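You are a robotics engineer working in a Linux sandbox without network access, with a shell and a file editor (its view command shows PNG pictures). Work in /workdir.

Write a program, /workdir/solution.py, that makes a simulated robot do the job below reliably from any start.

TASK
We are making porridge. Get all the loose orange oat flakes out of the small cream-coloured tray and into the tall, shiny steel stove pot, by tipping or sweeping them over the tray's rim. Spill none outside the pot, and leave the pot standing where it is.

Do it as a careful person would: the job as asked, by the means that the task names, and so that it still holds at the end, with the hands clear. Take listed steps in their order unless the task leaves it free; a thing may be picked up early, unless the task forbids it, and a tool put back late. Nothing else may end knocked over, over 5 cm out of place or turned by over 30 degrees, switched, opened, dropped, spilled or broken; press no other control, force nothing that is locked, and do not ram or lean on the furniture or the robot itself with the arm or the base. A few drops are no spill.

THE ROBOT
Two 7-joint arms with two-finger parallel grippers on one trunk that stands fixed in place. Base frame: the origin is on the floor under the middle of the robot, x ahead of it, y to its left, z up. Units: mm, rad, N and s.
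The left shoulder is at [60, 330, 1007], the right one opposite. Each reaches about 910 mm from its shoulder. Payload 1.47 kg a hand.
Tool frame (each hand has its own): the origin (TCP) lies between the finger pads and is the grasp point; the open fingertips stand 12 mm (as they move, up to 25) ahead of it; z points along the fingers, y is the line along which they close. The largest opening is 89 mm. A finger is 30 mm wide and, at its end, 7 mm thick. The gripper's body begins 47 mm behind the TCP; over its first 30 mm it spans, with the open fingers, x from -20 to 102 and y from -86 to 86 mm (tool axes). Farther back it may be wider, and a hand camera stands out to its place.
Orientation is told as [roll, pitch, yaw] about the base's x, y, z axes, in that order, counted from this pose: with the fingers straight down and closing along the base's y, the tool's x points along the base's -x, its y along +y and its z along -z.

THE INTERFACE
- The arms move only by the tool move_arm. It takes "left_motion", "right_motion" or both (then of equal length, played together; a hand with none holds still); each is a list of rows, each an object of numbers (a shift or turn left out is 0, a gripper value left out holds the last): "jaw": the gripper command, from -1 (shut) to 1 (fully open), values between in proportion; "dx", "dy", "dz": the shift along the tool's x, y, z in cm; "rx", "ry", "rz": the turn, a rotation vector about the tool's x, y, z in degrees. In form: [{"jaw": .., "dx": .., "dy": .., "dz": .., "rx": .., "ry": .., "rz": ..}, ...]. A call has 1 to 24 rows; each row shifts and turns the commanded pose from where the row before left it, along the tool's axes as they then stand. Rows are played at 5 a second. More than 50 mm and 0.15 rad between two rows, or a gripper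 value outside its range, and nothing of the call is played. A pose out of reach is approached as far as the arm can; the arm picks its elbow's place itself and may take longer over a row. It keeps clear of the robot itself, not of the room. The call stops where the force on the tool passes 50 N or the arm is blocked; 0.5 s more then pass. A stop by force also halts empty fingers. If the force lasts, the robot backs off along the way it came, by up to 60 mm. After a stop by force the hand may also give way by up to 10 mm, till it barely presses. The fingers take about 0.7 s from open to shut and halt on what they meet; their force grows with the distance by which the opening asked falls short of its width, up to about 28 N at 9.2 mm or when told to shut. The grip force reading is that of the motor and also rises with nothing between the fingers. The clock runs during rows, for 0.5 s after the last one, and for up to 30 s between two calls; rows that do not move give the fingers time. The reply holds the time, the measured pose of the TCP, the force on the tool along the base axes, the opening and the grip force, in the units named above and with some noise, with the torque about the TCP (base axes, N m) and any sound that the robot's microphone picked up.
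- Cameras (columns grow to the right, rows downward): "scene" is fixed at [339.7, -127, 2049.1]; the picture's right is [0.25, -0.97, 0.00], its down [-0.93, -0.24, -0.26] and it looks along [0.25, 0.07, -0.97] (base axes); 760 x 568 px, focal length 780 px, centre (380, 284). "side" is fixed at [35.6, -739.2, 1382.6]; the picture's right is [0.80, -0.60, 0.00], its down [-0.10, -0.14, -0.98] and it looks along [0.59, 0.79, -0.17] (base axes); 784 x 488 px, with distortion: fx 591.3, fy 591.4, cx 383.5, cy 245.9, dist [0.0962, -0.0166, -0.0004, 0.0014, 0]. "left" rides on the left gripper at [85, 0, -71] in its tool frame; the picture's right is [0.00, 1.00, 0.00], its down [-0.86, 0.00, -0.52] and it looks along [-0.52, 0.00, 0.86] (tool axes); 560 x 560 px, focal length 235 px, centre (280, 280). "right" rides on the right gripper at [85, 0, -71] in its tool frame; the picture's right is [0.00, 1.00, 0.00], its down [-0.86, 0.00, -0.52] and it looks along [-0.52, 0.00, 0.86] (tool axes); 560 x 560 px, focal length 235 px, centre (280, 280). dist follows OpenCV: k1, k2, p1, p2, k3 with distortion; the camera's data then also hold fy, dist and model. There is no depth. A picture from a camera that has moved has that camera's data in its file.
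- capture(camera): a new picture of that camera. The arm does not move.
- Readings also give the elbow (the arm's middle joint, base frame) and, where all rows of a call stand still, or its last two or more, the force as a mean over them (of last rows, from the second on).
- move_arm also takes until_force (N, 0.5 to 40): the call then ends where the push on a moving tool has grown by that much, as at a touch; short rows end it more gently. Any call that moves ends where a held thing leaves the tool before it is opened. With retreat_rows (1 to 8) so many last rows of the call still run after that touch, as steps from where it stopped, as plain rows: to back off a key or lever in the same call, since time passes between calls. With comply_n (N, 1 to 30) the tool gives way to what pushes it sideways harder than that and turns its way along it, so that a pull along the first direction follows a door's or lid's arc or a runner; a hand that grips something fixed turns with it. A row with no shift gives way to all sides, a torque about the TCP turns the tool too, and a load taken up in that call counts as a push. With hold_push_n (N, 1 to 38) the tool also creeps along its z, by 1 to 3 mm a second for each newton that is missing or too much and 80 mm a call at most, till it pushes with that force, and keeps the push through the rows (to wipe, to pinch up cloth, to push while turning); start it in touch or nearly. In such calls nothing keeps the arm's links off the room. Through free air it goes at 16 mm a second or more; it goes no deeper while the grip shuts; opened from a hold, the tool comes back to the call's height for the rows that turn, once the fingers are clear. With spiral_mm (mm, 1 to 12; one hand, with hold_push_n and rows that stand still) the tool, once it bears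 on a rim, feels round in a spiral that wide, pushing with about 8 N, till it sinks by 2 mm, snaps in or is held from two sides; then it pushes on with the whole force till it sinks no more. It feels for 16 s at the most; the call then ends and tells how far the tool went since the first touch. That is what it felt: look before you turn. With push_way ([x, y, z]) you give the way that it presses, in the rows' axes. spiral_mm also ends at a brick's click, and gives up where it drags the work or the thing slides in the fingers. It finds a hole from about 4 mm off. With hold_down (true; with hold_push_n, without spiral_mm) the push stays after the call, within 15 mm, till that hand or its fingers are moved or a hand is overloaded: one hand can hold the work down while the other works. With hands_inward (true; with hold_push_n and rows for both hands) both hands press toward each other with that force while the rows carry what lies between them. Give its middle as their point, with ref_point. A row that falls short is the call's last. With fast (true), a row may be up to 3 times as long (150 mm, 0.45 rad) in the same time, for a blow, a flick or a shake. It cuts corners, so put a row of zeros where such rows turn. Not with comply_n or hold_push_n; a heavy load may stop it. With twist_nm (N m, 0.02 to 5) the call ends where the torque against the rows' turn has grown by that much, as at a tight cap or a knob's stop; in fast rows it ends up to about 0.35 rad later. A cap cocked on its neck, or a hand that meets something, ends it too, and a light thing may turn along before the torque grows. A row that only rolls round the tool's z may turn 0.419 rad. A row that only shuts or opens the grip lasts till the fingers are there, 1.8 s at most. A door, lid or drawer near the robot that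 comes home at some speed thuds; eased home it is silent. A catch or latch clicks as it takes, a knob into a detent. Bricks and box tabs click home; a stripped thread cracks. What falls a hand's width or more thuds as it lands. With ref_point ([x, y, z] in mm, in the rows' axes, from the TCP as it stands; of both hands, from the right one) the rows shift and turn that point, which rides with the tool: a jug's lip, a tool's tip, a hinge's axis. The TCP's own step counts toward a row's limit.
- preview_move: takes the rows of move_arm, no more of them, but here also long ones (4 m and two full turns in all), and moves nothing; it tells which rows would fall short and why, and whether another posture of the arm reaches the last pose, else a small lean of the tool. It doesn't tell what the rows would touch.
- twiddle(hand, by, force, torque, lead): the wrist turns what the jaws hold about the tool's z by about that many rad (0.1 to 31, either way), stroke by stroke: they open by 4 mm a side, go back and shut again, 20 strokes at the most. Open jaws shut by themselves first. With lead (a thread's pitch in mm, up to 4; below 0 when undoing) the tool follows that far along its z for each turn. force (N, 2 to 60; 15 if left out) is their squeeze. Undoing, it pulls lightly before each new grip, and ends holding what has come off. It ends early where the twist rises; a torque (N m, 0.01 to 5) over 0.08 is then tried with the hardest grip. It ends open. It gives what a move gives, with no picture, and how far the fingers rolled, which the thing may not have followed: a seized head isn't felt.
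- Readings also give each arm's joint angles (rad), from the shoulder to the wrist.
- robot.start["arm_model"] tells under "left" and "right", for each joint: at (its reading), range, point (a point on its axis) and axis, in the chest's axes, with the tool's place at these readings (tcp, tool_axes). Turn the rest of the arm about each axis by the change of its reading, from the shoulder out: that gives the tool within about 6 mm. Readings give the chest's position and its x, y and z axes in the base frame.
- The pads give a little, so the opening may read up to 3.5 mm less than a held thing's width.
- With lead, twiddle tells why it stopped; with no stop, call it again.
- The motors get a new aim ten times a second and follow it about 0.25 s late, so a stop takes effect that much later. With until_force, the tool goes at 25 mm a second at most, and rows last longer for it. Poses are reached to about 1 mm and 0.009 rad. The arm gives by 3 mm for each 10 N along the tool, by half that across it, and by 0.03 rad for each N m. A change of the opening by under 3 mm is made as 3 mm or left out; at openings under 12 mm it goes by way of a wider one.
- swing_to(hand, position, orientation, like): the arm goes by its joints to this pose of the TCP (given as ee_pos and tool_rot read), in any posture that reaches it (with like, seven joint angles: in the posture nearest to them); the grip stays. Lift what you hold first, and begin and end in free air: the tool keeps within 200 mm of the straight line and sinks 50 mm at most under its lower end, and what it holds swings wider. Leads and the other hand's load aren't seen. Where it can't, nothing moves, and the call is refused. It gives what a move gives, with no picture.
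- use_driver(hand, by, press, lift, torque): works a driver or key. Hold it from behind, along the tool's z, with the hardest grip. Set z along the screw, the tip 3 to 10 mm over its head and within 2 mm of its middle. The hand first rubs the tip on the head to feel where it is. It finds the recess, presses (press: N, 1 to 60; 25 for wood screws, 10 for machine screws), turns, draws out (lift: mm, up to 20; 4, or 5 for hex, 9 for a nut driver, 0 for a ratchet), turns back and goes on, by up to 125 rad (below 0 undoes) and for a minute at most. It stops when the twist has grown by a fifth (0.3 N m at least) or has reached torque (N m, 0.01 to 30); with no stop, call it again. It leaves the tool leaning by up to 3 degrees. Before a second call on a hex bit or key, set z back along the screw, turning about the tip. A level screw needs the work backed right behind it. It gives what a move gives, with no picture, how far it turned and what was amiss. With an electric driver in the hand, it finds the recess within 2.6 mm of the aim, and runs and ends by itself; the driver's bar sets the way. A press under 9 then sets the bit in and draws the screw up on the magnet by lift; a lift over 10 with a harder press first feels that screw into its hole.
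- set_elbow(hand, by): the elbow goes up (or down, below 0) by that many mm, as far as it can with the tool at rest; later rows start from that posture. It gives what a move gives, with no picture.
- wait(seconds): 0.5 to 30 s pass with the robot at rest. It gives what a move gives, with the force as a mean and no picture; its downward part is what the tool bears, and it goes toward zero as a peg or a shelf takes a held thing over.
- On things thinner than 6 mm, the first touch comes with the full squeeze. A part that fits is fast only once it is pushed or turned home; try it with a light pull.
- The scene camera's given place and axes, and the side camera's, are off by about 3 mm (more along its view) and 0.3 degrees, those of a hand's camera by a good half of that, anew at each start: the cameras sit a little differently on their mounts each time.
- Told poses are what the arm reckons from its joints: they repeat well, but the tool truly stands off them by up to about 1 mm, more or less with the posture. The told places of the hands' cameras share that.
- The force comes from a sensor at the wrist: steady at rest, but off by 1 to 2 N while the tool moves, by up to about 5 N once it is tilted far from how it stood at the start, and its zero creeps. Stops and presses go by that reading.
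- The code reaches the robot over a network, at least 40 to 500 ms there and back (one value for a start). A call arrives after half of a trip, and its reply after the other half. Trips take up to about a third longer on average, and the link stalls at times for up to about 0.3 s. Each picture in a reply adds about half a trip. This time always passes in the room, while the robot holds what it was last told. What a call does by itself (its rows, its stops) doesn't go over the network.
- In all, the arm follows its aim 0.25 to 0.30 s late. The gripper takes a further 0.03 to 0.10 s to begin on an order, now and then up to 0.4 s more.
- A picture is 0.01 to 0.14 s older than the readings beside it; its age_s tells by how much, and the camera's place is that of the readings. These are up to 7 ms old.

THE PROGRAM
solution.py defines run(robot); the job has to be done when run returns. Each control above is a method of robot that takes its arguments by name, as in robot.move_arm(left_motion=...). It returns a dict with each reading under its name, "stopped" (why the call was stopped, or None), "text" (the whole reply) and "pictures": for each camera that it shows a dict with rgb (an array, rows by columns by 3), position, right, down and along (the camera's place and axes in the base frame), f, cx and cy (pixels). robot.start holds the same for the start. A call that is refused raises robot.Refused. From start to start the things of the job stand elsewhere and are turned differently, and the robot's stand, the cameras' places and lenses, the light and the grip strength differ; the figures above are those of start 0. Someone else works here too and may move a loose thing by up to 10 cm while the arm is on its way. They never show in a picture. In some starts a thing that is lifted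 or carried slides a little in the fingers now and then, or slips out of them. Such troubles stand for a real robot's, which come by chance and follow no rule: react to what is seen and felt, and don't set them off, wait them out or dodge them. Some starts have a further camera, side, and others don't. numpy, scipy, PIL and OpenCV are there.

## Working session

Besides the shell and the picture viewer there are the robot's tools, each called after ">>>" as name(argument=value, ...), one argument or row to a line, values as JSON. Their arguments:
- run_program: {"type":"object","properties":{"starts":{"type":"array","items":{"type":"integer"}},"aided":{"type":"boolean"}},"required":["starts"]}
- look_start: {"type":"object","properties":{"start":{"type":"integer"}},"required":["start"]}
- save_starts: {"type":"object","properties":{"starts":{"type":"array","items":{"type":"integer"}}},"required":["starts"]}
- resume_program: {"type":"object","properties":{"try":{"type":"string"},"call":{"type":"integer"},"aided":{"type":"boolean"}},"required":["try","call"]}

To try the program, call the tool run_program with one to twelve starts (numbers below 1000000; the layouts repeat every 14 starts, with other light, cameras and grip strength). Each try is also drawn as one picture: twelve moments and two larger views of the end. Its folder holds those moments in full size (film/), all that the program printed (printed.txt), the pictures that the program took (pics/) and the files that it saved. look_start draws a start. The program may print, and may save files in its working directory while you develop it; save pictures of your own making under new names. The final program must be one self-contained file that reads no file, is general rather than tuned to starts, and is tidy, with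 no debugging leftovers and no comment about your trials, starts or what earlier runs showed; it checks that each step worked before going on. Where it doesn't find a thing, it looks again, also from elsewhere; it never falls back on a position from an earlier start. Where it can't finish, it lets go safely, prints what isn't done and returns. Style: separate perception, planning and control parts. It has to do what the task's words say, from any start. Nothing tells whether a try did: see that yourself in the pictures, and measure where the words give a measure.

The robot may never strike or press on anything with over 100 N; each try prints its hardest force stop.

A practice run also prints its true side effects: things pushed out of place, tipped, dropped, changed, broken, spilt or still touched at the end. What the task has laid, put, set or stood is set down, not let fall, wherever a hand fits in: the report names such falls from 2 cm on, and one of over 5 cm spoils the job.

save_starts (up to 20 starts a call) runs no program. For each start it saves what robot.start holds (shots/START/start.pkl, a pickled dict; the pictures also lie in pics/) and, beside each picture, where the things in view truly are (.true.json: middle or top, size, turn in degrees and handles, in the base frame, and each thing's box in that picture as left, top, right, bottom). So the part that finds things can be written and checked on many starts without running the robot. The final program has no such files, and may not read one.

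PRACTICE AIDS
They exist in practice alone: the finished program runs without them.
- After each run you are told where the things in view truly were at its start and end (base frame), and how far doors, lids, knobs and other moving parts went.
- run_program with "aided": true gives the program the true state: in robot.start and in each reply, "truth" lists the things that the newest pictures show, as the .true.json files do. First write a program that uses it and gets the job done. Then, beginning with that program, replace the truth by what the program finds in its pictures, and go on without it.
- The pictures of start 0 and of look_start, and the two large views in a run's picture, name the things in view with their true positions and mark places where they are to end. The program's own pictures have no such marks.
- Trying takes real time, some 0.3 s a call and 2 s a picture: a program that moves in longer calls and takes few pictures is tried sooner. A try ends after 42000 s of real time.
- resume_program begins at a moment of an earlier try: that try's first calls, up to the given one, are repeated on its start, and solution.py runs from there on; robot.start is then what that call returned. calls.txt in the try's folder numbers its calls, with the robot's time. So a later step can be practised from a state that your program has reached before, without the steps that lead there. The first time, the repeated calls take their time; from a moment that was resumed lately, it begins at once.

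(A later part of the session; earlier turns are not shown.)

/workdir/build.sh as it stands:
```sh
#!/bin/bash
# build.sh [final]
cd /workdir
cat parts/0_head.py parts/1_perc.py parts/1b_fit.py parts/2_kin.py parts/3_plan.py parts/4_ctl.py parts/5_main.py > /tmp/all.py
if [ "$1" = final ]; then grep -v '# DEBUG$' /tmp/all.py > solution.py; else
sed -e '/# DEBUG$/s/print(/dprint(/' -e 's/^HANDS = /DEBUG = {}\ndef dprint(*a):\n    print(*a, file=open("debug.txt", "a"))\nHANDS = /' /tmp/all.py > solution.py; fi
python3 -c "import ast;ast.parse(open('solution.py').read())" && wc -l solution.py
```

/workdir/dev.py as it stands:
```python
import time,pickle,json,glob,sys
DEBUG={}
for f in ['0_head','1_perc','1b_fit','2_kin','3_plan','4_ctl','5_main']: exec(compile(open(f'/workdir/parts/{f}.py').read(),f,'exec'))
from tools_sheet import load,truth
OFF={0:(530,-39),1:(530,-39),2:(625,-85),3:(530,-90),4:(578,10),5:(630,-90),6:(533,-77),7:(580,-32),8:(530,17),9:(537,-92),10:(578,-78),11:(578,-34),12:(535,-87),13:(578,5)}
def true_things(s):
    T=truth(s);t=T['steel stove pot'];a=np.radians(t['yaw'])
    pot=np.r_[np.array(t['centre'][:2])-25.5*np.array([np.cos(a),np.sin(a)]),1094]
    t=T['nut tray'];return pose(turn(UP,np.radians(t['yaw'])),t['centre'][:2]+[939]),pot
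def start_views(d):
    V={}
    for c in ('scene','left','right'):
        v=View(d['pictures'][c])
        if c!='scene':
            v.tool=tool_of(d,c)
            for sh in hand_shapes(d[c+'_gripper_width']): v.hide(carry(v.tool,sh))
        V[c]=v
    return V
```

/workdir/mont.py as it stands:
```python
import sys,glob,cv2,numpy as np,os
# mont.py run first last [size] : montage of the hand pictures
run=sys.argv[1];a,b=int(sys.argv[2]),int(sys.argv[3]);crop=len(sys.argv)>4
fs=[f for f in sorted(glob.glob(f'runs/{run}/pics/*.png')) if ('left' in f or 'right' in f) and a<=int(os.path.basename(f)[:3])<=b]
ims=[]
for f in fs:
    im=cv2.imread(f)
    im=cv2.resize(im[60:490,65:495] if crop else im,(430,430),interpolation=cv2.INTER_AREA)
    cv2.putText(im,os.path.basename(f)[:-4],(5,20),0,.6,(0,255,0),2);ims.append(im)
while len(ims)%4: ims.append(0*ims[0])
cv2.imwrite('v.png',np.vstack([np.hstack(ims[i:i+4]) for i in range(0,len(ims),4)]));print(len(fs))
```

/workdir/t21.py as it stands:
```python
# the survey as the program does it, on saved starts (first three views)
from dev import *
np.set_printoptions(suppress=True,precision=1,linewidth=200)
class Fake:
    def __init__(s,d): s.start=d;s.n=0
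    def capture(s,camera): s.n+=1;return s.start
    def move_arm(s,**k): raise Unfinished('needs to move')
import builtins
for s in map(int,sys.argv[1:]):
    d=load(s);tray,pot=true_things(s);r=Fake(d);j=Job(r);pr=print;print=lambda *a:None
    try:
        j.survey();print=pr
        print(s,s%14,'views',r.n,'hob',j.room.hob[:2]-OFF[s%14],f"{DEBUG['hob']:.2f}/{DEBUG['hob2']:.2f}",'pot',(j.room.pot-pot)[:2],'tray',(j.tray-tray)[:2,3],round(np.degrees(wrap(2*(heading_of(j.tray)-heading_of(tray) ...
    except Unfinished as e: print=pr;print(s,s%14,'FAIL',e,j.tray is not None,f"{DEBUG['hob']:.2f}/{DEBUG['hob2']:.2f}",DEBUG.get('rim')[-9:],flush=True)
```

```bash
cd /workdir && python3 t21.py $(seq 200 229) > /tmp/a.txt & cd /workdir && python3 t21.py $(seq 230 259) > /tmp/b.txt; wait; cat /tmp/a.txt /tmp/b.txt | cut -c1-130
```

```text
survey 1 False False [588.  18. 904.] [ 743.7 -101.1 1094. ] [649.9 228.1] 128.8 1.0 0.89
200 4 views 1 hob [10.  8.] 2.04/1.15 pot [ 6.8 -0.4] tray [6.9 2.1] -0.2 1.0 end 1.0 0.89
survey 1 False False [634. -78. 904.] [ 758.  -277.8 1094. ] [755.    3.5] 51.8 -1.0 0.84
201 5 views 1 hob [ 4. 12.] 1.20/0.91 pot [3.4 5.6] tray [3.  6.5] -0.2 0.98 end -1.0 0.84
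survey 1 False False [540. -86. 904.] [ 644.4 -181.1 1094. ] [686.2 107.5] 68.5 1.0 0.87
202 6 views 1 hob [ 7. -9.] 0.88/0.59 pot [ 6.4 -4.3] tray [ 8.2 -3.5] -0.5 0.98 end 1.0 0.87
survey 1 False False [586. -28. 904.] [ 670.1  -81.1 1094. ] [703.7 115.8] 86.8 -1.0 0.87
203 7 views 1 hob [6. 4.] 0.93/0.71 pot [5.5 6.1] tray [4.7 5.8] -0.2 0.95 end -1.0 0.87
survey 1 False False [532.  10. 904.] [ 736.   -75.3 1094. ] [644.1 161.4] 115.5 1.0 0.84
204 8 views 1 hob [ 2. -7.] 1.56/0.81 pot [ 0.6 -5.9] tray [ 0.1 -4.6] 0.5 0.98 end 1.0 0.84
survey 1 False False [534. -84. 904.] [ 644.4 -263.  1094. ] [638.5  99.9] 113.8 1.0 0.87
205 9 views 1 hob [-3.  8.] 1.29/0.77 pot [4.  1.6] tray [ 1.5 -0.1] 0.8 0.98 end 1.0 0.87
survey 1 False False [584. -92. 904.] [ 720.3 -138.9 1094. ] [688.7  92.9] 22.1 -1.0 0.93
206 10 views 1 hob [  6. -14.] 0.98/0.72 pot [ 4.3 -7. ] tray [ 1.7 -7.1] 0.1 0.97 end -1.0 0.93
survey 1 False False [580. -30. 904.] [ 723.3  -77.9 1094. ] [732.  134.9] 71.7 -1.0 0.83
207 11 views 1 hob [2. 4.] 0.85/0.44 pot [-3.   3.2] tray [-1.   4.9] -0.3 0.99 end -1.0 0.83
survey 1 False False [524. -88. 904.] [ 699.2 -208.  1094. ] [627.2 144.5] 17.9 -1.0 0.88
208 12 views 1 hob [-11.  -1.] 1.27/0.67 pot [-8.2 -0.8] tray [-6.8 -4.5] -0.1 0.95 end -1.0 0.88
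survey 1 False False [570.  20. 904.] [ 720.1 -103.3 1094. ] [618.6 153.2] 72.0 1.0 0.87
209 13 views 1 hob [-8. 15.] 1.74/0.99 pot [-7.4  3.4] tray [-10.4   4.2] 0.0 0.98 end 1.0 0.87
survey 1 False False [526. -32. 904.] [ 647.  -224.2 1094. ] [663.4 137.2] 79.4 -1.0 0.85
210 0 views 1 hob [-4.  7.] 1.27/0.71 pot [-5.5  1.8] tray [-5.6  2.2] -0.6 0.98 end -1.0 0.85
survey 1 False False [530. -30. 904.] [ 672.8 -122.1 1094. ] [633.5 163.6] 176.7 -1.0 0.92
211 1 views 1 hob [0. 9.] 0.73/0.44 pot [-2.8  3.9] tray [-0.5  5.6] -0.3 0.98 end -1.0 0.92
survey 1 False False [624. -86. 904.] [ 766.7 -223.  1094. ] [690.8 101.1] 165.5 1.0 0.83
212 2 views 1 hob [-1. -1.] 0.93/0.55 pot [-7.8 -3. ] tray [-9.2 -1.9] 0.5 0.99 end 1.0 0.83
survey 1 False False [530. -82. 904.] [ 741.6 -130.6 1094. ] [643.5 152.6] 8.2 -1.0 0.86
213 3 views 1 hob [0. 8.] 1.38/0.69 pot [-1.2 -0. ] tray [-1.5  0.6] 0.2 0.98 end -1.0 0.86
survey 1 False False [582.  12. 904.] [ 737.3 -106.6 1094. ] [642.1 222.1] 128.9 1.0 0.89
214 4 views 1 hob [4. 2.] 1.62/0.94 pot [ 0.4 -5.9] tray [-0.9 -3.9] -0.1 0.95 end 1.0 0.89
survey 1 False False [632. -88. 904.] [ 756.7 -285.3 1094. ] [752.2  -4.9] 51.7 -1.0 0.89
215 5 views 1 hob [2. 2.] 1.31/0.83 pot [ 2.1 -2. ] tray [ 0.2 -1.9] -0.3 0.94 end -1.0 0.89
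survey 1 False False [534. -90. 904.] [ 639.9 -185.3 1094. ] [679.6 104.4] 68.8 1.0 0.88
216 6 views 1 hob [  1. -13.] 1.00/0.76 pot [ 1.8 -8.5] tray [ 1.6 -6.6] -0.2 1.0 end 1.0 0.88
survey 1 False False [582. -42. 904.] [ 665.9  -94.3 1094. ] [699.  102.7] 86.8 -1.0 0.9
217 7 views 1 hob [  2. -10.] 1.79/1.01 pot [ 1.3 -7.1] tray [ 0.  -7.3] -0.2 0.99 end -1.0 0.9
survey 1 False False [530.  14. 904.] [ 731.8  -72.6 1094. ] [642.5 163.1] 115.5 1.0 1.07
218 8 views 1 hob [ 0. -3.] 1.73/0.95 pot [-3.5 -3.3] tray [-1.5 -2.9] 0.5 0.9 end 1.0 1.07
survey 1 False False [528. -86. 904.] [ 637.8 -265.4 1094. ] [633.4  99.5] 113.4 1.0 0.86
219 9 views 1 hob [-9.  6.] 1.09/0.56 pot [-2.5 -0.8] tray [-3.6 -0.5] 0.4 0.98 end 1.0 0.86
survey 1 False False [584. -84. 904.] [ 720.  -131.6 1094. ] [690.5 101.5] 21.6 -1.0 0.88
220 10 views 1 hob [ 6. -6.] 0.83/0.57 pot [4.  0.3] tray [3.5 1.5] -0.4 0.97 end -1.0 0.88
survey 1 False False [578. -34. 904.] [ 721.5  -82.5 1094. ] [728.5 131. ] 71.3 -1.0 0.89
221 11 views 1 hob [0. 0.] 0.61/0.36 pot [-4.8 -0.4] tray [-4.5  1. ] -0.7 0.81 end -1.0 0.89
survey 1 False False [530. -80. 904.] [ 706.  -202.5 1094. ] [631.1 155.7] 18.3 -1.0 0.9
222 12 views 1 hob [-5.  7.] 1.53/0.80 pot [-1.3  4.8] tray [-2.9  6.7] 0.3 0.89 end -1.0 0.9
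survey 1 False False [588.  14. 904.] [ 735.  -108.7 1094. ] [634.3 147.7] 72.1 1.0 0.82
223 13 views 1 hob [10.  9.] 1.58/0.88 pot [ 7.5 -1. ] tray [ 5.3 -1.3] 0.1 0.98 end 1.0 0.82
survey 1 False False [526. -36. 904.] [ 649.1 -227.4 1094. ] [662.8 132.4] 79.6 -1.0 0.94
224 0 views 1 hob [-4.  3.] 0.80/0.40 pot [-3.4 -1.4] tray [-6.2 -2.6] -0.4 0.98 end -1.0 0.94
survey 1 False False [532. -32. 904.] [ 673.7 -123.6 1094. ] [635.1 160.6] 177.0 -1.0 0.84
225 1 views 1 hob [2. 7.] 1.29/0.73 pot [-1.9  2.4] tray [1.1 2.6] -0.0 0.98 end -1.0 0.84
survey 1 False False [638. -84. 904.] [ 779.  -221.5 1094. ] [705.1 101.6] 165.6 1.0 0.88
226 2 views 1 hob [13.  1.] 1.73/1.08 pot [ 4.5 -1.5] tray [ 5.1 -1.4] 0.6 0.97 end 1.0 0.88
survey 1 False False [526. -80. 904.] [ 736.9 -127.7 1094. ] [638.4 155.6] 8.3 -1.0 0.86
227 3 views 1 hob [-4. 10.] 1.62/0.90 pot [-5.8  2.9] tray [-6.6  3.6] 0.3 0.98 end -1.0 0.86
survey 1 False False [580.  14. 904.] [ 732.6 -103.4 1094. ] [642.3 223.7] 128.1 1.0 0.89
228 4 views 1 hob [2. 4.] 0.74/0.48 pot [-4.3 -2.7] tray [-0.7 -2.3] -0.9 0.9 end 1.0 0.89
survey 1 False False [634. -88. 904.] [ 757.7 -287.4 1094. ] [754.6  -6.6] 51.6 -1.0 0.91
229 5 views 1 hob [4. 2.] 1.56/0.92 pot [ 3.2 -4. ] tray [ 2.6 -3.6] -0.4 1.0 end -1.0 0.91
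survey 1 False False [530. -72. 904.] [ 636.6 -169.  1094. ] [674.5 123.2] 69.0 1.0 0.95
230 6 views 1 hob [-3.  5.] 1.64/0.89 pot [-1.4  7.8] tray [-3.5 12.2] 0.0 0.97 end 1.0 0.95
survey 1 False False [584. -42. 904.] [ 669.1  -91.8 1094. ] [701.4 103.5] 86.7 -1.0 0.92
231 7 views 1 hob [  4. -10.] 0.94/0.76 pot [ 4.5 -4.6] tray [ 2.4 -6.5] -0.3 0.98 end -1.0 0.92
survey 1 False False [538.  14. 904.] [ 737.6  -71.8 1094. ] [649.7 165.4] 115.0 1.0 0.97
232 8 views 1 hob [ 8. -3.] 1.78/0.95 pot [ 2.2 -2.4] tray [ 5.7 -0.6] 0.0 0.96 end 1.0 0.97
survey 1 False False [530. -90. 904.] [ 640.  -270.6 1094. ] [636.4  93.8] 113.5 1.0 0.87
233 9 views 1 hob [-7.  2.] 0.92/0.53 pot [-0.4 -6. ] tray [-0.6 -6.2] 0.5 0.98 end 1.0 0.87
survey 1 False False [586. -80. 904.] [ 721.5 -129.5 1094. ] [691.2 103.7] 21.8 -1.0 0.87
234 10 views 1 hob [ 8. -2.] 0.69/0.38 pot [5.4 2.4] tray [4.2 3.7] -0.2 0.97 end -1.0 0.87
survey 1 False False [580. -40. 904.] [ 723.   -86.2 1094. ] [731.3 124.9] 71.5 -1.0 0.85
235 11 views 1 hob [ 2. -6.] 1.34/0.67 pot [-3.3 -4. ] tray [-1.7 -5.1] -0.5 0.98 end -1.0 0.85
survey 1 False False [536. -86. 904.] [ 710.  -207.4 1094. ] [636.1 147. ] 18.3 -1.0 0.87
236 12 views 1 hob [1. 1.] 0.97/0.56 pot [ 2.6 -0.1] tray [ 2.1 -2. ] 0.3 0.98 end -1.0 0.87
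survey 1 False False [578.  16. 904.] [ 725.9 -107.  1094. ] [624.7 147.8] 72.1 1.0 0.9
237 13 views 1 hob [ 0. 11.] 1.67/0.99 pot [-1.6  0.6] tray [-4.3 -1.2] 0.1 1.0 end 1.0 0.9
survey 1 False False [528. -32. 904.] [ 651.3 -224.5 1094. ] [665.9 138.7] 79.7 -1.0 0.93
238 0 views 1 hob [-2.  7.] 2.08/1.21 pot [-1.2  1.5] tray [-3.1  3.7] -0.3 0.99 end -1.0 0.93
survey 1 False False [532. -32. 904.] [ 674.9 -124.1 1094. ] [634.4 161.3] 176.9 -1.0 0.89
239 1 views 1 hob [2. 7.] 1.76/0.94 pot [-0.7  2. ] tray [0.4 3.3] -0.1 0.94 end -1.0 0.89
survey 1 False False [628. -78. 904.] [ 768.6 -215.4 1094. ] [695.6 111.2] 165.0 1.0 0.85
240 2 views 1 hob [3. 7.] 0.98/0.59 pot [-5.9  4.6] tray [-4.4  8.2] 0.0 0.99 end 1.0 0.85
survey 1 False False [528. -88. 904.] [ 738.7 -135.  1094. ] [639.9 148.3] 8.4 -1.0 0.89
241 3 views 1 hob [-2.  2.] 1.98/1.14 pot [-4.1 -4.4] tray [-5.1 -3.7] 0.4 0.8 end -1.0 0.89
survey 1 False False [576.  16. 904.] [ 731.4 -101.8 1094. ] [637.1 225.1] 128.7 1.0 0.89
242 4 views 1 hob [-2.  6.] 1.39/0.85 pot [-5.5 -1.1] tray [-5.9 -0.9] -0.3 0.99 end 1.0 0.89
survey 1 False False [632. -94. 904.] [ 756.8 -292.8 1094. ] [753.2 -12.6] 51.8 -1.0 0.88
243 5 views 1 hob [ 2. -4.] 1.65/0.98 pot [ 2.3 -9.5] tray [ 1.2 -9.6] -0.2 1.0 end -1.0 0.88
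survey 1 False False [536. -94. 904.] [ 640.7 -188.8 1094. ] [680.7 101.6] 68.9 1.0 0.88
244 6 views 1 hob [  3. -17.] 1.64/0.89 pot [  2.7 -11.9] tray [ 2.7 -9.4] -0.1 1.0 end 1.0 0.88
survey 3 False False [590. -34. 904.] [ 665.3  -84.7 1094. ] [707.  110.1] 86.9 -1.0 0.87
245 7 views 3 hob [10. -2.] 0.99/0.54 pot [0.7 2.6] tray [8.  0.1] -0.1 0.96 end -1.0 0.87
survey 1 False False [524.  20. 904.] [ 727.4  -65.3 1094. ] [637.3 169.4] 115.3 1.0 0.9
246 8 views 1 hob [-6.  3.] 1.59/0.86 pot [-8.  4.] tray [-6.7  3.4] 0.3 0.98 end 1.0 0.9
survey 1 False False [530. -76. 904.] [ 641.  -257.3 1094. ] [634.5 110. ] 113.9 1.0 0.89
247 9 views 1 hob [-7. 16.] 1.16/0.67 pot [0.6 7.3] tray [-2.5 10. ] 0.9 1.0 end 1.0 0.89
survey 1 False False [582. -86. 904.] [ 718.4 -136.  1094. ] [688.1  97.1] 21.8 -1.0 0.83
248 10 views 1 hob [ 4. -8.] 0.91/0.46 pot [ 2.3 -4.1] tray [ 1.1 -2.9] -0.2 0.99 end -1.0 0.83
survey 1 False False [582. -34. 904.] [ 723.6  -82.6 1094. ] [732.5 128.5] 71.7 -1.0 0.88
249 11 views 1 hob [4. 0.] 0.78/0.47 pot [-2.7 -0.5] tray [-0.5 -1.5] -0.3 0.98 end -1.0 0.88
survey 1 False False [532. -88. 904.] [ 706.6 -208.6 1094. ] [633.  146.5] 18.1 -1.0 0.87
250 12 views 1 hob [-3. -1.] 1.42/0.75 pot [-0.7 -1.4] tray [-1.  -2.5] 0.1 0.88 end -1.0 0.87
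survey 1 False False [582.  10. 904.] [ 729.9 -111.4 1094. ] [628.8 144.9] 72.0 1.0 0.9
251 13 views 1 hob [4. 5.] 1.35/0.92 pot [ 2.3 -3.8] tray [-0.2 -4.1] -0.0 0.94 end 1.0 0.9
survey 1 False False [536. -32. 904.] [ 657.4 -224.5 1094. ] [672.8 136.6] 79.6 -1.0 0.86
252 0 views 1 hob [6. 7.] 1.08/0.54 pot [4.9 1.5] tray [3.8 1.6] -0.4 0.97 end -1.0 0.86
survey 1 False False [544. -32. 904.] [ 684.9 -124.5 1094. ] [645.3 157.7] 177.3 -1.0 0.92
253 1 views 1 hob [14.  7.] 1.31/0.90 pot [9.4 1.6] tray [11.3 -0.3] 0.3 0.99 end -1.0 0.92
survey 3 False False [634. -82. 904.] [ 773.5 -227.1 1094. ] [701.7  96.8] 165.1 1.0 0.86
254 2 views 3 hob [9. 3.] 1.31/1.01 pot [-1.  -7.1] tray [ 1.7 -6.2] 0.1 1.0 end 1.0 0.86
survey 1 False False [536. -86. 904.] [ 745.9 -134.1 1094. ] [649.5 150.6] 7.9 -1.0 0.88
255 3 views 1 hob [6. 4.] 1.80/0.98 pot [ 3.1 -4.5] tray [ 4.5 -1.4] -0.1 0.99 end -1.0 0.88
survey 1 False False [582.  16. 904.] [ 738.9 -102.3 1094. ] [643.9 224.7] 128.8 1.0 0.91
256 4 views 1 hob [4. 6.] 1.26/0.76 pot [ 2.  -1.6] tray [ 0.9 -1.3] -0.2 0.97 end 1.0 0.91
survey 1 False False [634. -94. 904.] [ 760.1 -291.6 1094. ] [754.6 -14.8] 52.3 -1.0 0.95
257 5 views 1 hob [ 4. -4.] 1.41/0.85 pot [ 5.5 -8.3] tray [  2.6 -11.8] 0.3 0.97 end -1.0 0.95
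survey 1 False False [532. -90. 904.] [ 637.4 -183.9 1094. ] [677.9 105.4] 68.9 1.0 0.9
258 6 views 1 hob [ -1. -13.] 1.18/0.69 pot [-0.6 -7.1] tray [-0.1 -5.6] -0.1 1.0 end 1.0 0.9
survey 1 False False [578. -36. 904.] [ 663.7  -89.6 1094. ] [695.5 108.9] 86.9 -1.0 0.92
259 7 views 1 hob [-2. -4.] 1.09/0.86 pot [-0.9 -2.4] tray [-3.5 -1.1] -0.1 0.96 end -1.0 0.92
```

```bash
cd /workdir && ./build.sh final && md5sum solution.py && awk 'length>120' solution.py
```

```text
1417 solution.py
4c242d0a05632f248e58a7adaed73219  solution.py
```

>>> run_program(
  starts=[324,325,326,327,328,329,330,331,332,333,334,335],
  aided=false,
)

```text
start 324: the program ran to its end; ended at 118 s after 48 calls; force stops 0; side effects: none; picture: runs/016_start324/film.png
truly, at the start (base frame, mm): nut tray middle [700.0, 103.0, 921.0], turned -15.0 degrees; steel stove pot middle [752.0, -232.0, 999.0], turned -152.0 degrees
truly, at the end (base frame, mm): nut tray middle [700.0, 104.0, 921.0], turned -15.0 degrees; steel stove pot middle [752.0, -232.0, 999.0], turned -152.0 degrees
truly, parts that move: hob front left dial turns from -165 (shut) to 0 (open) degrees: 0 at the start, 0 to 0 on the way, 0 at the end; hob back left dial turns from -165 (shut) to 0 (open) degrees: 0 at the start, 0 to 0 on the way, 0 at the end; hob back right dial turns from -165 (shut) to 0 (open) degrees: 0 at the start, 0 to 0 on the way, 0 at the end; hob front right dial turns from -165 (shut) to 0 (open) degrees: 0 at the start, 0 to 0 on the way, 0 at the end; capsule coffee machine capsule lid turns from 0 (shut) to 75 (open) degrees: -0 at the start, -0 to -0 on the way, -0 at the end; cooker hood pull-out screen slides from 0 (shut) to 160 (open) mm: 0 at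 the start, 0 to 0 on the way, 0 at the end
Done: the flakes are in the pot and the tray is back in its place.

start 325: the program ran to its end; ended at 116 s after 48 calls; force stops 0; side effects: none; picture: runs/016_start325/film.png
truly, at the start (base frame, mm): nut tray middle [645.0, 152.0, 921.0], turned 8.0 degrees; steel stove pot middle [745.0, -156.0, 999.0], turned -85.0 degrees
truly, at the end (base frame, mm): nut tray middle [644.0, 154.0, 921.0], turned 8.0 degrees; steel stove pot middle [745.0, -156.0, 999.0], turned -85.0 degrees; capsule coffee machine capsule lid middle [735.0, -590.0, 1184.0], turned to -0.0 degrees (shut 0.0, open 75.0)
truly, parts that move: hob front left dial turns from -165 (shut) to 0 (open) degrees: 0 at the start, 0 to 0 on the way, 0 at the end; hob back left dial turns from -165 (shut) to 0 (open) degrees: 0 at the start, 0 to 0 on the way, 0 at the end; hob back right dial turns from -165 (shut) to 0 (open) degrees: 0 at the start, 0 to 0 on the way, 0 at the end; hob front right dial turns from -165 (shut) to 0 (open) degrees: 0 at the start, 0 to 0 on the way, 0 at the end; cooker hood pull-out screen slides from 0 (shut) to 160 (open) mm: 0 at the start, 0 to 0 on the way, 0 at the end; capsule coffee machine capsule lid turns from 0 (shut) to 75 (open) degrees: -0 at the start, -0 to -0 on the way, -0 at the end
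Done: the flakes are in the pot and the tray is back in its place.

start 326: the program ran to its end; ended at 253 s after 94 calls; force stops 0; side effects: none; picture: runs/016_start326/film.png
truly, at the start (base frame, mm): nut tray middle [643.0, 226.0, 921.0], turned -51.0 degrees; steel stove pot middle [740.0, -125.0, 999.0], turned -83.0 degrees
truly, at the end (base frame, mm): nut tray middle [645.0, 225.0, 921.0], turned -51.0 degrees; steel stove pot middle [740.0, -125.0, 999.0], turned -83.0 degrees
truly, parts that move: hob front left dial turns from -165 (shut) to 0 (open) degrees: 0 at the start, 0 to 0 on the way, 0 at the end; hob back left dial turns from -165 (shut) to 0 (open) degrees: 0 at the start, 0 to 0 on the way, 0 at the end; hob back right dial turns from -165 (shut) to 0 (open) degrees: 0 at the start, 0 to 0 on the way, 0 at the end; hob front right dial turns from -165 (shut) to 0 (open) degrees: 0 at the start, 0 to 0 on the way, 0 at the end; capsule coffee machine capsule lid turns from 0 (shut) to 75 (open) degrees: -0 at the start, -0 to -0 on the way, -0 at the end; cooker hood pull-out screen slides from 0 (shut) to 160 (open) mm: 0 at the start, 0 to 0 on the way, 0 at the end; capsule coffee machine espresso key slides from 0 (shut) to 2 (open) mm: -0 at the start, -0 to -0 on the way, -0 at the end
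Done: the flakes are in the pot and the tray is back in its place.

start 327: the program ran to its end; ended at 129 s after 53 calls; force stops 0; side effects: none; picture: runs/016_start327/film.png
truly, at the start (base frame, mm): nut tray middle [752.0, -3.0, 921.0], turned 52.0 degrees; steel stove pot middle [780.0, -282.0, 999.0], turned 3.0 degrees
truly, at the end (base frame, mm): nut tray middle [753.0, -4.0, 921.0], turned 52.0 degrees; steel stove pot middle [780.0, -282.0, 999.0], turned 3.0 degrees
truly, parts that move: hob front left dial turns from -165 (shut) to 0 (open) degrees: 0 at the start, 0 to 0 on the way, 0 at the end; hob back left dial turns from -165 (shut) to 0 (open) degrees: 0 at the start, 0 to 0 on the way, 0 at the end; hob back right dial turns from -165 (shut) to 0 (open) degrees: 0 at the start, 0 to 0 on the way, 0 at the end; hob front right dial turns from -165 (shut) to 0 (open) degrees: 0 at the start, 0 to 0 on the way, 0 at the end; cooker hood pull-out screen slides from 0 (shut) to 160 (open) mm: 0 at the start, 0 to 0 on the way, 0 at the end; capsule coffee machine capsule lid turns from 0 (shut) to 75 (open) degrees: -0 at the start, -0 to -0 on the way, -0 at the end; capsule coffee machine espresso key slides from 0 (shut) to 2 (open) mm: -0 at the start, -0 to -0 on the way, -0 at the end
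Done: the flakes are in the pot and the tray is back in its place.

start 328: the program ran to its end; ended at 212 s after 92 calls; force stops 0; side effects: none; picture: runs/016_start328/film.png
truly, at the start (base frame, mm): nut tray middle [678.0, 111.0, 921.0], turned -111.0 degrees; steel stove pot middle [642.0, -202.0, 999.0], turned -81.0 degrees
truly, at the end (base frame, mm): nut tray middle [677.0, 110.0, 921.0], turned -111.0 degrees; steel stove pot middle [642.0, -202.0, 999.0], turned -81.0 degrees; capsule coffee machine capsule lid middle [735.0, -590.0, 1184.0], turned to -0.0 degrees (shut 0.0, open 75.0)
truly, parts that move: hob front left dial turns from -165 (shut) to 0 (open) degrees: 0 at the start, 0 to 0 on the way, 0 at the end; hob back left dial turns from -165 (shut) to 0 (open) degrees: 0 at the start, 0 to 0 on the way, 0 at the end; hob back right dial turns from -165 (shut) to 0 (open) degrees: 0 at the start, 0 to 0 on the way, 0 at the end; hob front right dial turns from -165 (shut) to 0 (open) degrees: 0 at the start, 0 to 0 on the way, 0 at the end; capsule coffee machine capsule lid turns from 0 (shut) to 75 (open) degrees: -0 at the start, -0 to -0 on the way, -0 at the end; capsule coffee machine espresso key slides from 0 (shut) to 2 (open) mm: -0 at the start, -0 to -0 on the way, -0 at the end; cooker hood pull-out screen slides from 0 (shut) to 160 (open) mm: 0 at the start, 0 to 0 on the way, 0 at the end; capsule coffee machine lungo key slides from 0 (shut) to 2 (open) mm: -0 at the start, -0 to -0 on the way, -0 at the end
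Done: the flakes are in the pot and the tray is back in its place.

start 329: the program ran to its end; ended at 127 s after 50 calls; force stops 0; side effects: none; picture: runs/016_start329/film.png
truly, at the start (base frame, mm): nut tray middle [699.0, 110.0, 921.0], turned 87.0 degrees; steel stove pot middle [690.0, -85.0, 999.0], turned 5.0 degrees
truly, at the end (base frame, mm): nut tray middle [700.0, 109.0, 921.0], turned 87.0 degrees; steel stove pot middle [690.0, -85.0, 999.0], turned 5.0 degrees
truly, parts that move: hob front left dial turns from -165 (shut) to 0 (open) degrees: 0 at the start, 0 to 0 on the way, 0 at the end; hob back left dial turns from -165 (shut) to 0 (open) degrees: 0 at the start, 0 to 0 on the way, 0 at the end; hob back right dial turns from -165 (shut) to 0 (open) degrees: 0 at the start, 0 to 0 on the way, 0 at the end; hob front right dial turns from -165 (shut) to 0 (open) degrees: 0 at the start, 0 to 0 on the way, 0 at the end; cooker hood pull-out screen slides from 0 (shut) to 160 (open) mm: 0 at the start, 0 to 0 on the way, 0 at the end; capsule coffee machine capsule lid turns from 0 (shut) to 75 (open) degrees: -0 at the start, -0 to -0 on the way, -0 at the end
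Done: the flakes are in the pot and the tray is back in its place.

start 330: the program ran to its end; ended at 237 s after 93 calls; force stops 0; side effects: none; picture: runs/016_start330/film.png
truly, at the start (base frame, mm): nut tray middle [644.0, 166.0, 921.0], turned -65.0 degrees; steel stove pot middle [718.0, -88.0, 999.0], turned -133.0 degrees
truly, at the end (base frame, mm): nut tray middle [646.0, 165.0, 921.0], turned -64.0 degrees; steel stove pot middle [718.0, -88.0, 999.0], turned -133.0 degrees; capsule coffee machine capsule lid middle [735.0, -490.0, 1184.0], turned to -0.0 degrees (shut 0.0, open 75.0)
truly, parts that move: capsule coffee machine capsule lid turns from 0 (shut) to 75 (open) degrees: -0 at the start, -0 to -0 on the way, -0 at the end; hob front left dial turns from -165 (shut) to 0 (open) degrees: 0 at the start, 0 to 0 on the way, 0 at the end; hob back left dial turns from -165 (shut) to 0 (open) degrees: 0 at the start, 0 to 0 on the way, 0 at the end; hob back right dial turns from -165 (shut) to 0 (open) degrees: 0 at the start, 0 to 0 on the way, 0 at the end; hob front right dial turns from -165 (shut) to 0 (open) degrees: 0 at the start, 0 to 0 on the way, 0 at the end; cooker hood pull-out screen slides from 0 (shut) to 160 (open) mm: 0 at the start, 0 to 0 on the way, 0 at the end
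Done: the flakes are in the pot and the tray is back in its place.

start 331: the program ran to its end; ended at 113 s after 48 calls; force stops 0; side effects: none; picture: runs/016_start331/film.png
truly, at the start (base frame, mm): nut tray middle [637.0, 100.0, 921.0], turned -67.0 degrees; steel stove pot middle [665.0, -258.0, 999.0], turned 15.0 degrees
truly, at the end (base frame, mm): nut tray middle [636.0, 101.0, 921.0], turned -66.0 degrees; steel stove pot middle [665.0, -258.0, 999.0], turned 15.0 degrees; capsule coffee machine capsule lid middle [735.0, -590.0, 1184.0], turned to -0.0 degrees (shut 0.0, open 75.0)
truly, parts that move: hob front left dial turns from -165 (shut) to 0 (open) degrees: 0 at the start, 0 to 0 on the way, 0 at the end; hob back left dial turns from -165 (shut) to 0 (open) degrees: 0 at the start, 0 to 0 on the way, 0 at the end; hob back right dial turns from -165 (shut) to 0 (open) degrees: 0 at the start, 0 to 0 on the way, 0 at the end; hob front right dial turns from -165 (shut) to 0 (open) degrees: 0 at the start, 0 to 0 on the way, 0 at the end; cooker hood pull-out screen slides from 0 (shut) to 160 (open) mm: 0 at the start, 0 to 0 on the way, 0 at the end; capsule coffee machine capsule lid turns from 0 (shut) to 75 (open) degrees: -0 at the start, -0 to -0 on the way, -0 at the end; capsule coffee machine espresso key slides from 0 (shut) to 2 (open) mm: -0 at the start, -0 to -0 on the way, -0 at the end
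Done: the flakes are in the pot and the tray is back in its place.

start 332: the program ran to its end; ended at 123 s after 48 calls; force stops 0; side effects: none; picture: runs/016_start332/film.png
truly, at the start (base frame, mm): nut tray middle [687.0, 100.0, 921.0], turned 22.0 degrees; steel stove pot middle [735.0, -149.0, 999.0], turned -42.0 degrees
truly, at the end (base frame, mm): nut tray middle [688.0, 101.0, 921.0], turned 22.0 degrees; steel stove pot middle [735.0, -149.0, 999.0], turned -42.0 degrees
truly, parts that move: hob front left dial turns from -165 (shut) to 0 (open) degrees: 0 at the start, 0 to 0 on the way, 0 at the end; hob back left dial turns from -165 (shut) to 0 (open) degrees: 0 at the start, 0 to 0 on the way, 0 at the end; hob back right dial turns from -165 (shut) to 0 (open) degrees: 0 at the start, 0 to 0 on the way, 0 at the end; hob front right dial turns from -165 (shut) to 0 (open) degrees: 0 at the start, 0 to 0 on the way, 0 at the end; cooker hood pull-out screen slides from 0 (shut) to 160 (open) mm: 0 at the start, 0 to 0 on the way, 0 at the end; capsule coffee machine capsule lid turns from 0 (shut) to 75 (open) degrees: -0 at the start, -0 to -0 on the way, -0 at the end; capsule coffee machine espresso key slides from 0 (shut) to 2 (open) mm: -0 at the start, -0 to -0 on the way, -0 at the end
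Done: the flakes are in the pot and the tray is back in its place.

start 333: the program ran to its end; ended at 281 s after 123 calls; force stops 0; side effects: none; picture: runs/016_start333/film.png
truly, at the start (base frame, mm): nut tray middle [733.0, 130.0, 921.0], turned 72.0 degrees; steel stove pot middle [702.0, -90.0, 999.0], turned -162.0 degrees
truly, at the end (base frame, mm): nut tray middle [732.0, 130.0, 921.0], turned 71.0 degrees; steel stove pot middle [702.0, -90.0, 999.0], turned -162.0 degrees
truly, parts that move: hob front left dial turns from -165 (shut) to 0 (open) degrees: 0 at the start, 0 to 0 on the way, 0 at the end; hob back left dial turns from -165 (shut) to 0 (open) degrees: 0 at the start, 0 to 0 on the way, 0 at the end; hob back right dial turns from -165 (shut) to 0 (open) degrees: 0 at the start, 0 to 0 on the way, 0 at the end; hob front right dial turns from -165 (shut) to 0 (open) degrees: 0 at the start, 0 to 0 on the way, 0 at the end; cooker hood pull-out screen slides from 0 (shut) to 160 (open) mm: 0 at the start, 0 to 0 on the way, 0 at the end
Looking again: the tray is sliding out of the fingers.
Done: the flakes are in the pot and the tray is back in its place.

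start 334: the program ran to its end; ended at 115 s after 48 calls; force stops 0; side effects: none; picture: runs/016_start334/film.png
truly, at the start (base frame, mm): nut tray middle [634.0, 149.0, 921.0], turned 18.0 degrees; steel stove pot middle [697.0, -184.0, 999.0], turned 114.0 degrees
truly, at the end (base frame, mm): nut tray middle [635.0, 149.0, 921.0], turned 18.0 degrees; steel stove pot middle [697.0, -184.0, 999.0], turned 114.0 degrees; capsule coffee machine capsule lid middle [735.0, -590.0, 1184.0], turned to -0.0 degrees (shut 0.0, open 75.0)
truly, parts that move: hob front left dial turns from -165 (shut) to 0 (open) degrees: 0 at the start, 0 to 0 on the way, 0 at the end; hob back left dial turns from -165 (shut) to 0 (open) degrees: 0 at the start, 0 to 0 on the way, 0 at the end; hob back right dial turns from -165 (shut) to 0 (open) degrees: 0 at the start, 0 to 0 on the way, 0 at the end; hob front right dial turns from -165 (shut) to 0 (open) degrees: 0 at the start, 0 to 0 on the way, 0 at the end; cooker hood pull-out screen slides from 0 (shut) to 160 (open) mm: 0 at the start, 0 to 0 on the way, 0 at the end; capsule coffee machine capsule lid turns from 0 (shut) to 75 (open) degrees: -0 at the start, -0 to -0 on the way, -0 at the end; capsule coffee machine espresso key slides from 0 (shut) to 2 (open) mm: -0 at the start, -0 to -0 on the way, -0 at the end; capsule coffee machine lungo key slides from 0 (shut) to 2 (open) mm: -0 at the start, -0 to -0 on the way, -0 at the end
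Done: the flakes are in the pot and the tray is back in its place.

start 335: the program ran to its end; ended at 121 s after 49 calls; force stops 0; side effects: none; picture: runs/016_start335/film.png
truly, at the start (base frame, mm): nut tray middle [629.0, 149.0, 921.0], turned -108.0 degrees; steel stove pot middle [753.0, -109.0, 999.0], turned -3.0 degrees
truly, at the end (base frame, mm): nut tray middle [627.0, 151.0, 921.0], turned -108.0 degrees; steel stove pot middle [753.0, -109.0, 999.0], turned -3.0 degrees
truly, parts that move: hob front left dial turns from -165 (shut) to 0 (open) degrees: 0 at the start, 0 to 0 on the way, 0 at the end; hob back left dial turns from -165 (shut) to 0 (open) degrees: 0 at the start, 0 to 0 on the way, 0 at the end; hob back right dial turns from -165 (shut) to 0 (open) degrees: 0 at the start, 0 to 0 on the way, 0 at the end; hob front right dial turns from -165 (shut) to 0 (open) degrees: 0 at the start, 0 to 0 on the way, 0 at the end; cooker hood pull-out screen slides from 0 (shut) to 160 (open) mm: 0 at the start, 0 to 0 on the way, 0 at the end; capsule coffee machine capsule lid turns from 0 (shut) to 75 (open) degrees: -0 at the start, -0 to -0 on the way, -0 at the end; capsule coffee machine espresso key slides from 0 (shut) to 2 (open) mm: -0 at the start, -0 to -0 on the way, -0 at the end
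Done: the flakes are in the pot and the tray is back in its place.
```

```bash
cd /workdir && python3 spill.py 016
```

```text
324 in tray 0 stray cells per view [0, 0, 0, 0]
325 in tray 0 stray cells per view [0, 0, 0, 0]
326 in tray 0 stray cells per view [0, 0, 0, 0, 0, 0, 0, 0, 0, 0, 0]
327 in tray 0 stray cells per view [0, 0, 0, 0]
328 in tray 0 stray cells per view [0, 0, 0, 0, 0, 0, 0, 0, 0, 0, 0]
329 in tray 0 stray cells per view [0, 0, 0, 0]
330 in tray 0 stray cells per view [0, 0, 0, 0, 0, 0, 0, 0, 0, 0, 0]
331 in tray 0 stray cells per view [0, 0, 0, 0]
332 in tray 0 stray cells per view [0, 0, 0, 0]
333 in tray 0 stray cells per view [0, 0, 0, 0, 0, 0, 0, 0, 0, 0, 0]
334 in tray 0 stray cells per view [0, 0, 0, 0]
335 in tray 0 stray cells per view [0, 0, 0, 0]
```

View /workdir/runs/016_start333/film.png

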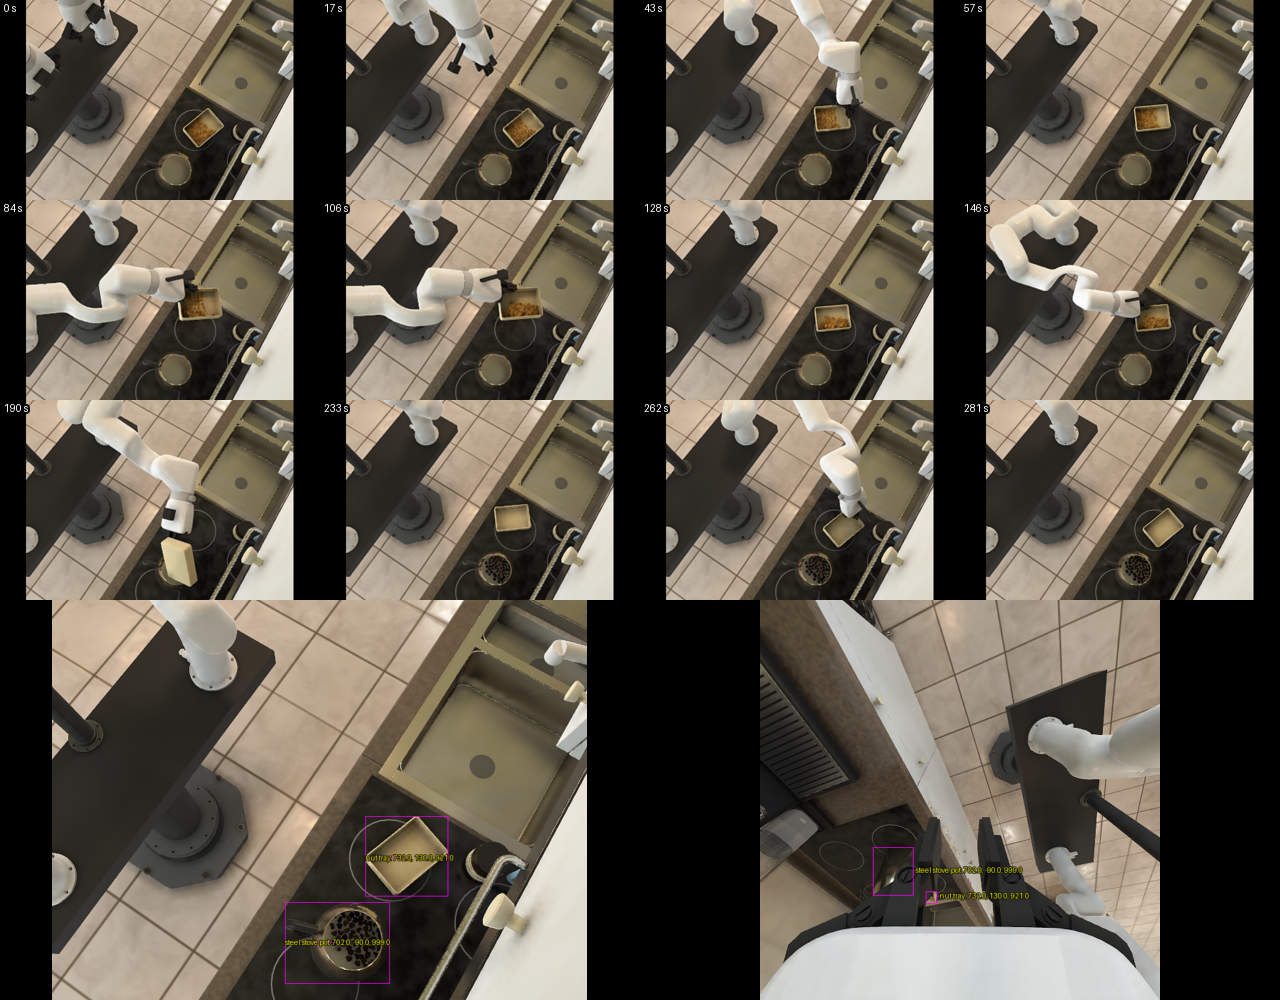

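```bash
cd /workdir && cp v.png e0.png && cp v1.png e1.png && ls runs/016_start333/pics | grep png | tr '\n' ' '; echo; ls runs/014_start319/pics | grep png | tr '\n' ' '; python3 mont.py 016_start333 5 80 c && cp v.png w.png; python3 mont.py 014_start319 5 70 c
```

```text
000_left.png 000_right.png 000_scene.png 000_side.png 001_scene.png 008_left.png 009_scene.png 011_left.png 015_left.png 017_left.png 020_left.png 021_left.png 023_left.png 032_scene.png 036_right.png 037_scene.png 039_right.png 043_right.png 045_right.png 048_right.png 051_right.png 055_right.png 057_right.png 061_right.png 064_right.png 072_scene.png 076_left.png 077_scene.png 079_left.png 083_left.png 085_left.png 087_left.png 090_left.png 093_left.png 096_left.png 098_left.png 101_left.png 103_left.png 106_left.png 109_left.png 113_left.png 117_left.png 119_left.png 125_scene.png 129_left.png 131_scene.png 133_left.png 136_left.png 138_left.png 141_left.png 142_left.png 144_left.png 151_scene.png 
000_left.png 000_right.png 000_scene.png 000_side.png 001_scene.png 008_left.png 009_scene.png 011_left.png 015_left.png 017_left.png 020_left.png 021_left.png 023_left.png 031_scene.png 035_right.png 036_scene.png 038_right.png 042_right.png 044_right.png 045_right.png 048_right.png 056_scene.png 061_right.png 062_scene.png 064_right.png 068_right.png 070_right.png 073_right.png 075_right.png 079_right.png 082_right.png 084_right.png 087_right.png 089_right.png 092_right.png 096_right.png 100_right.png 103_right.png 106_right.png 113_scene.png 118_left.png 119_scene.png 121_left.png 124_left.png 126_left.png 129_left.png 130_left.png 132_left.png 139_scene.png 19
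17
```

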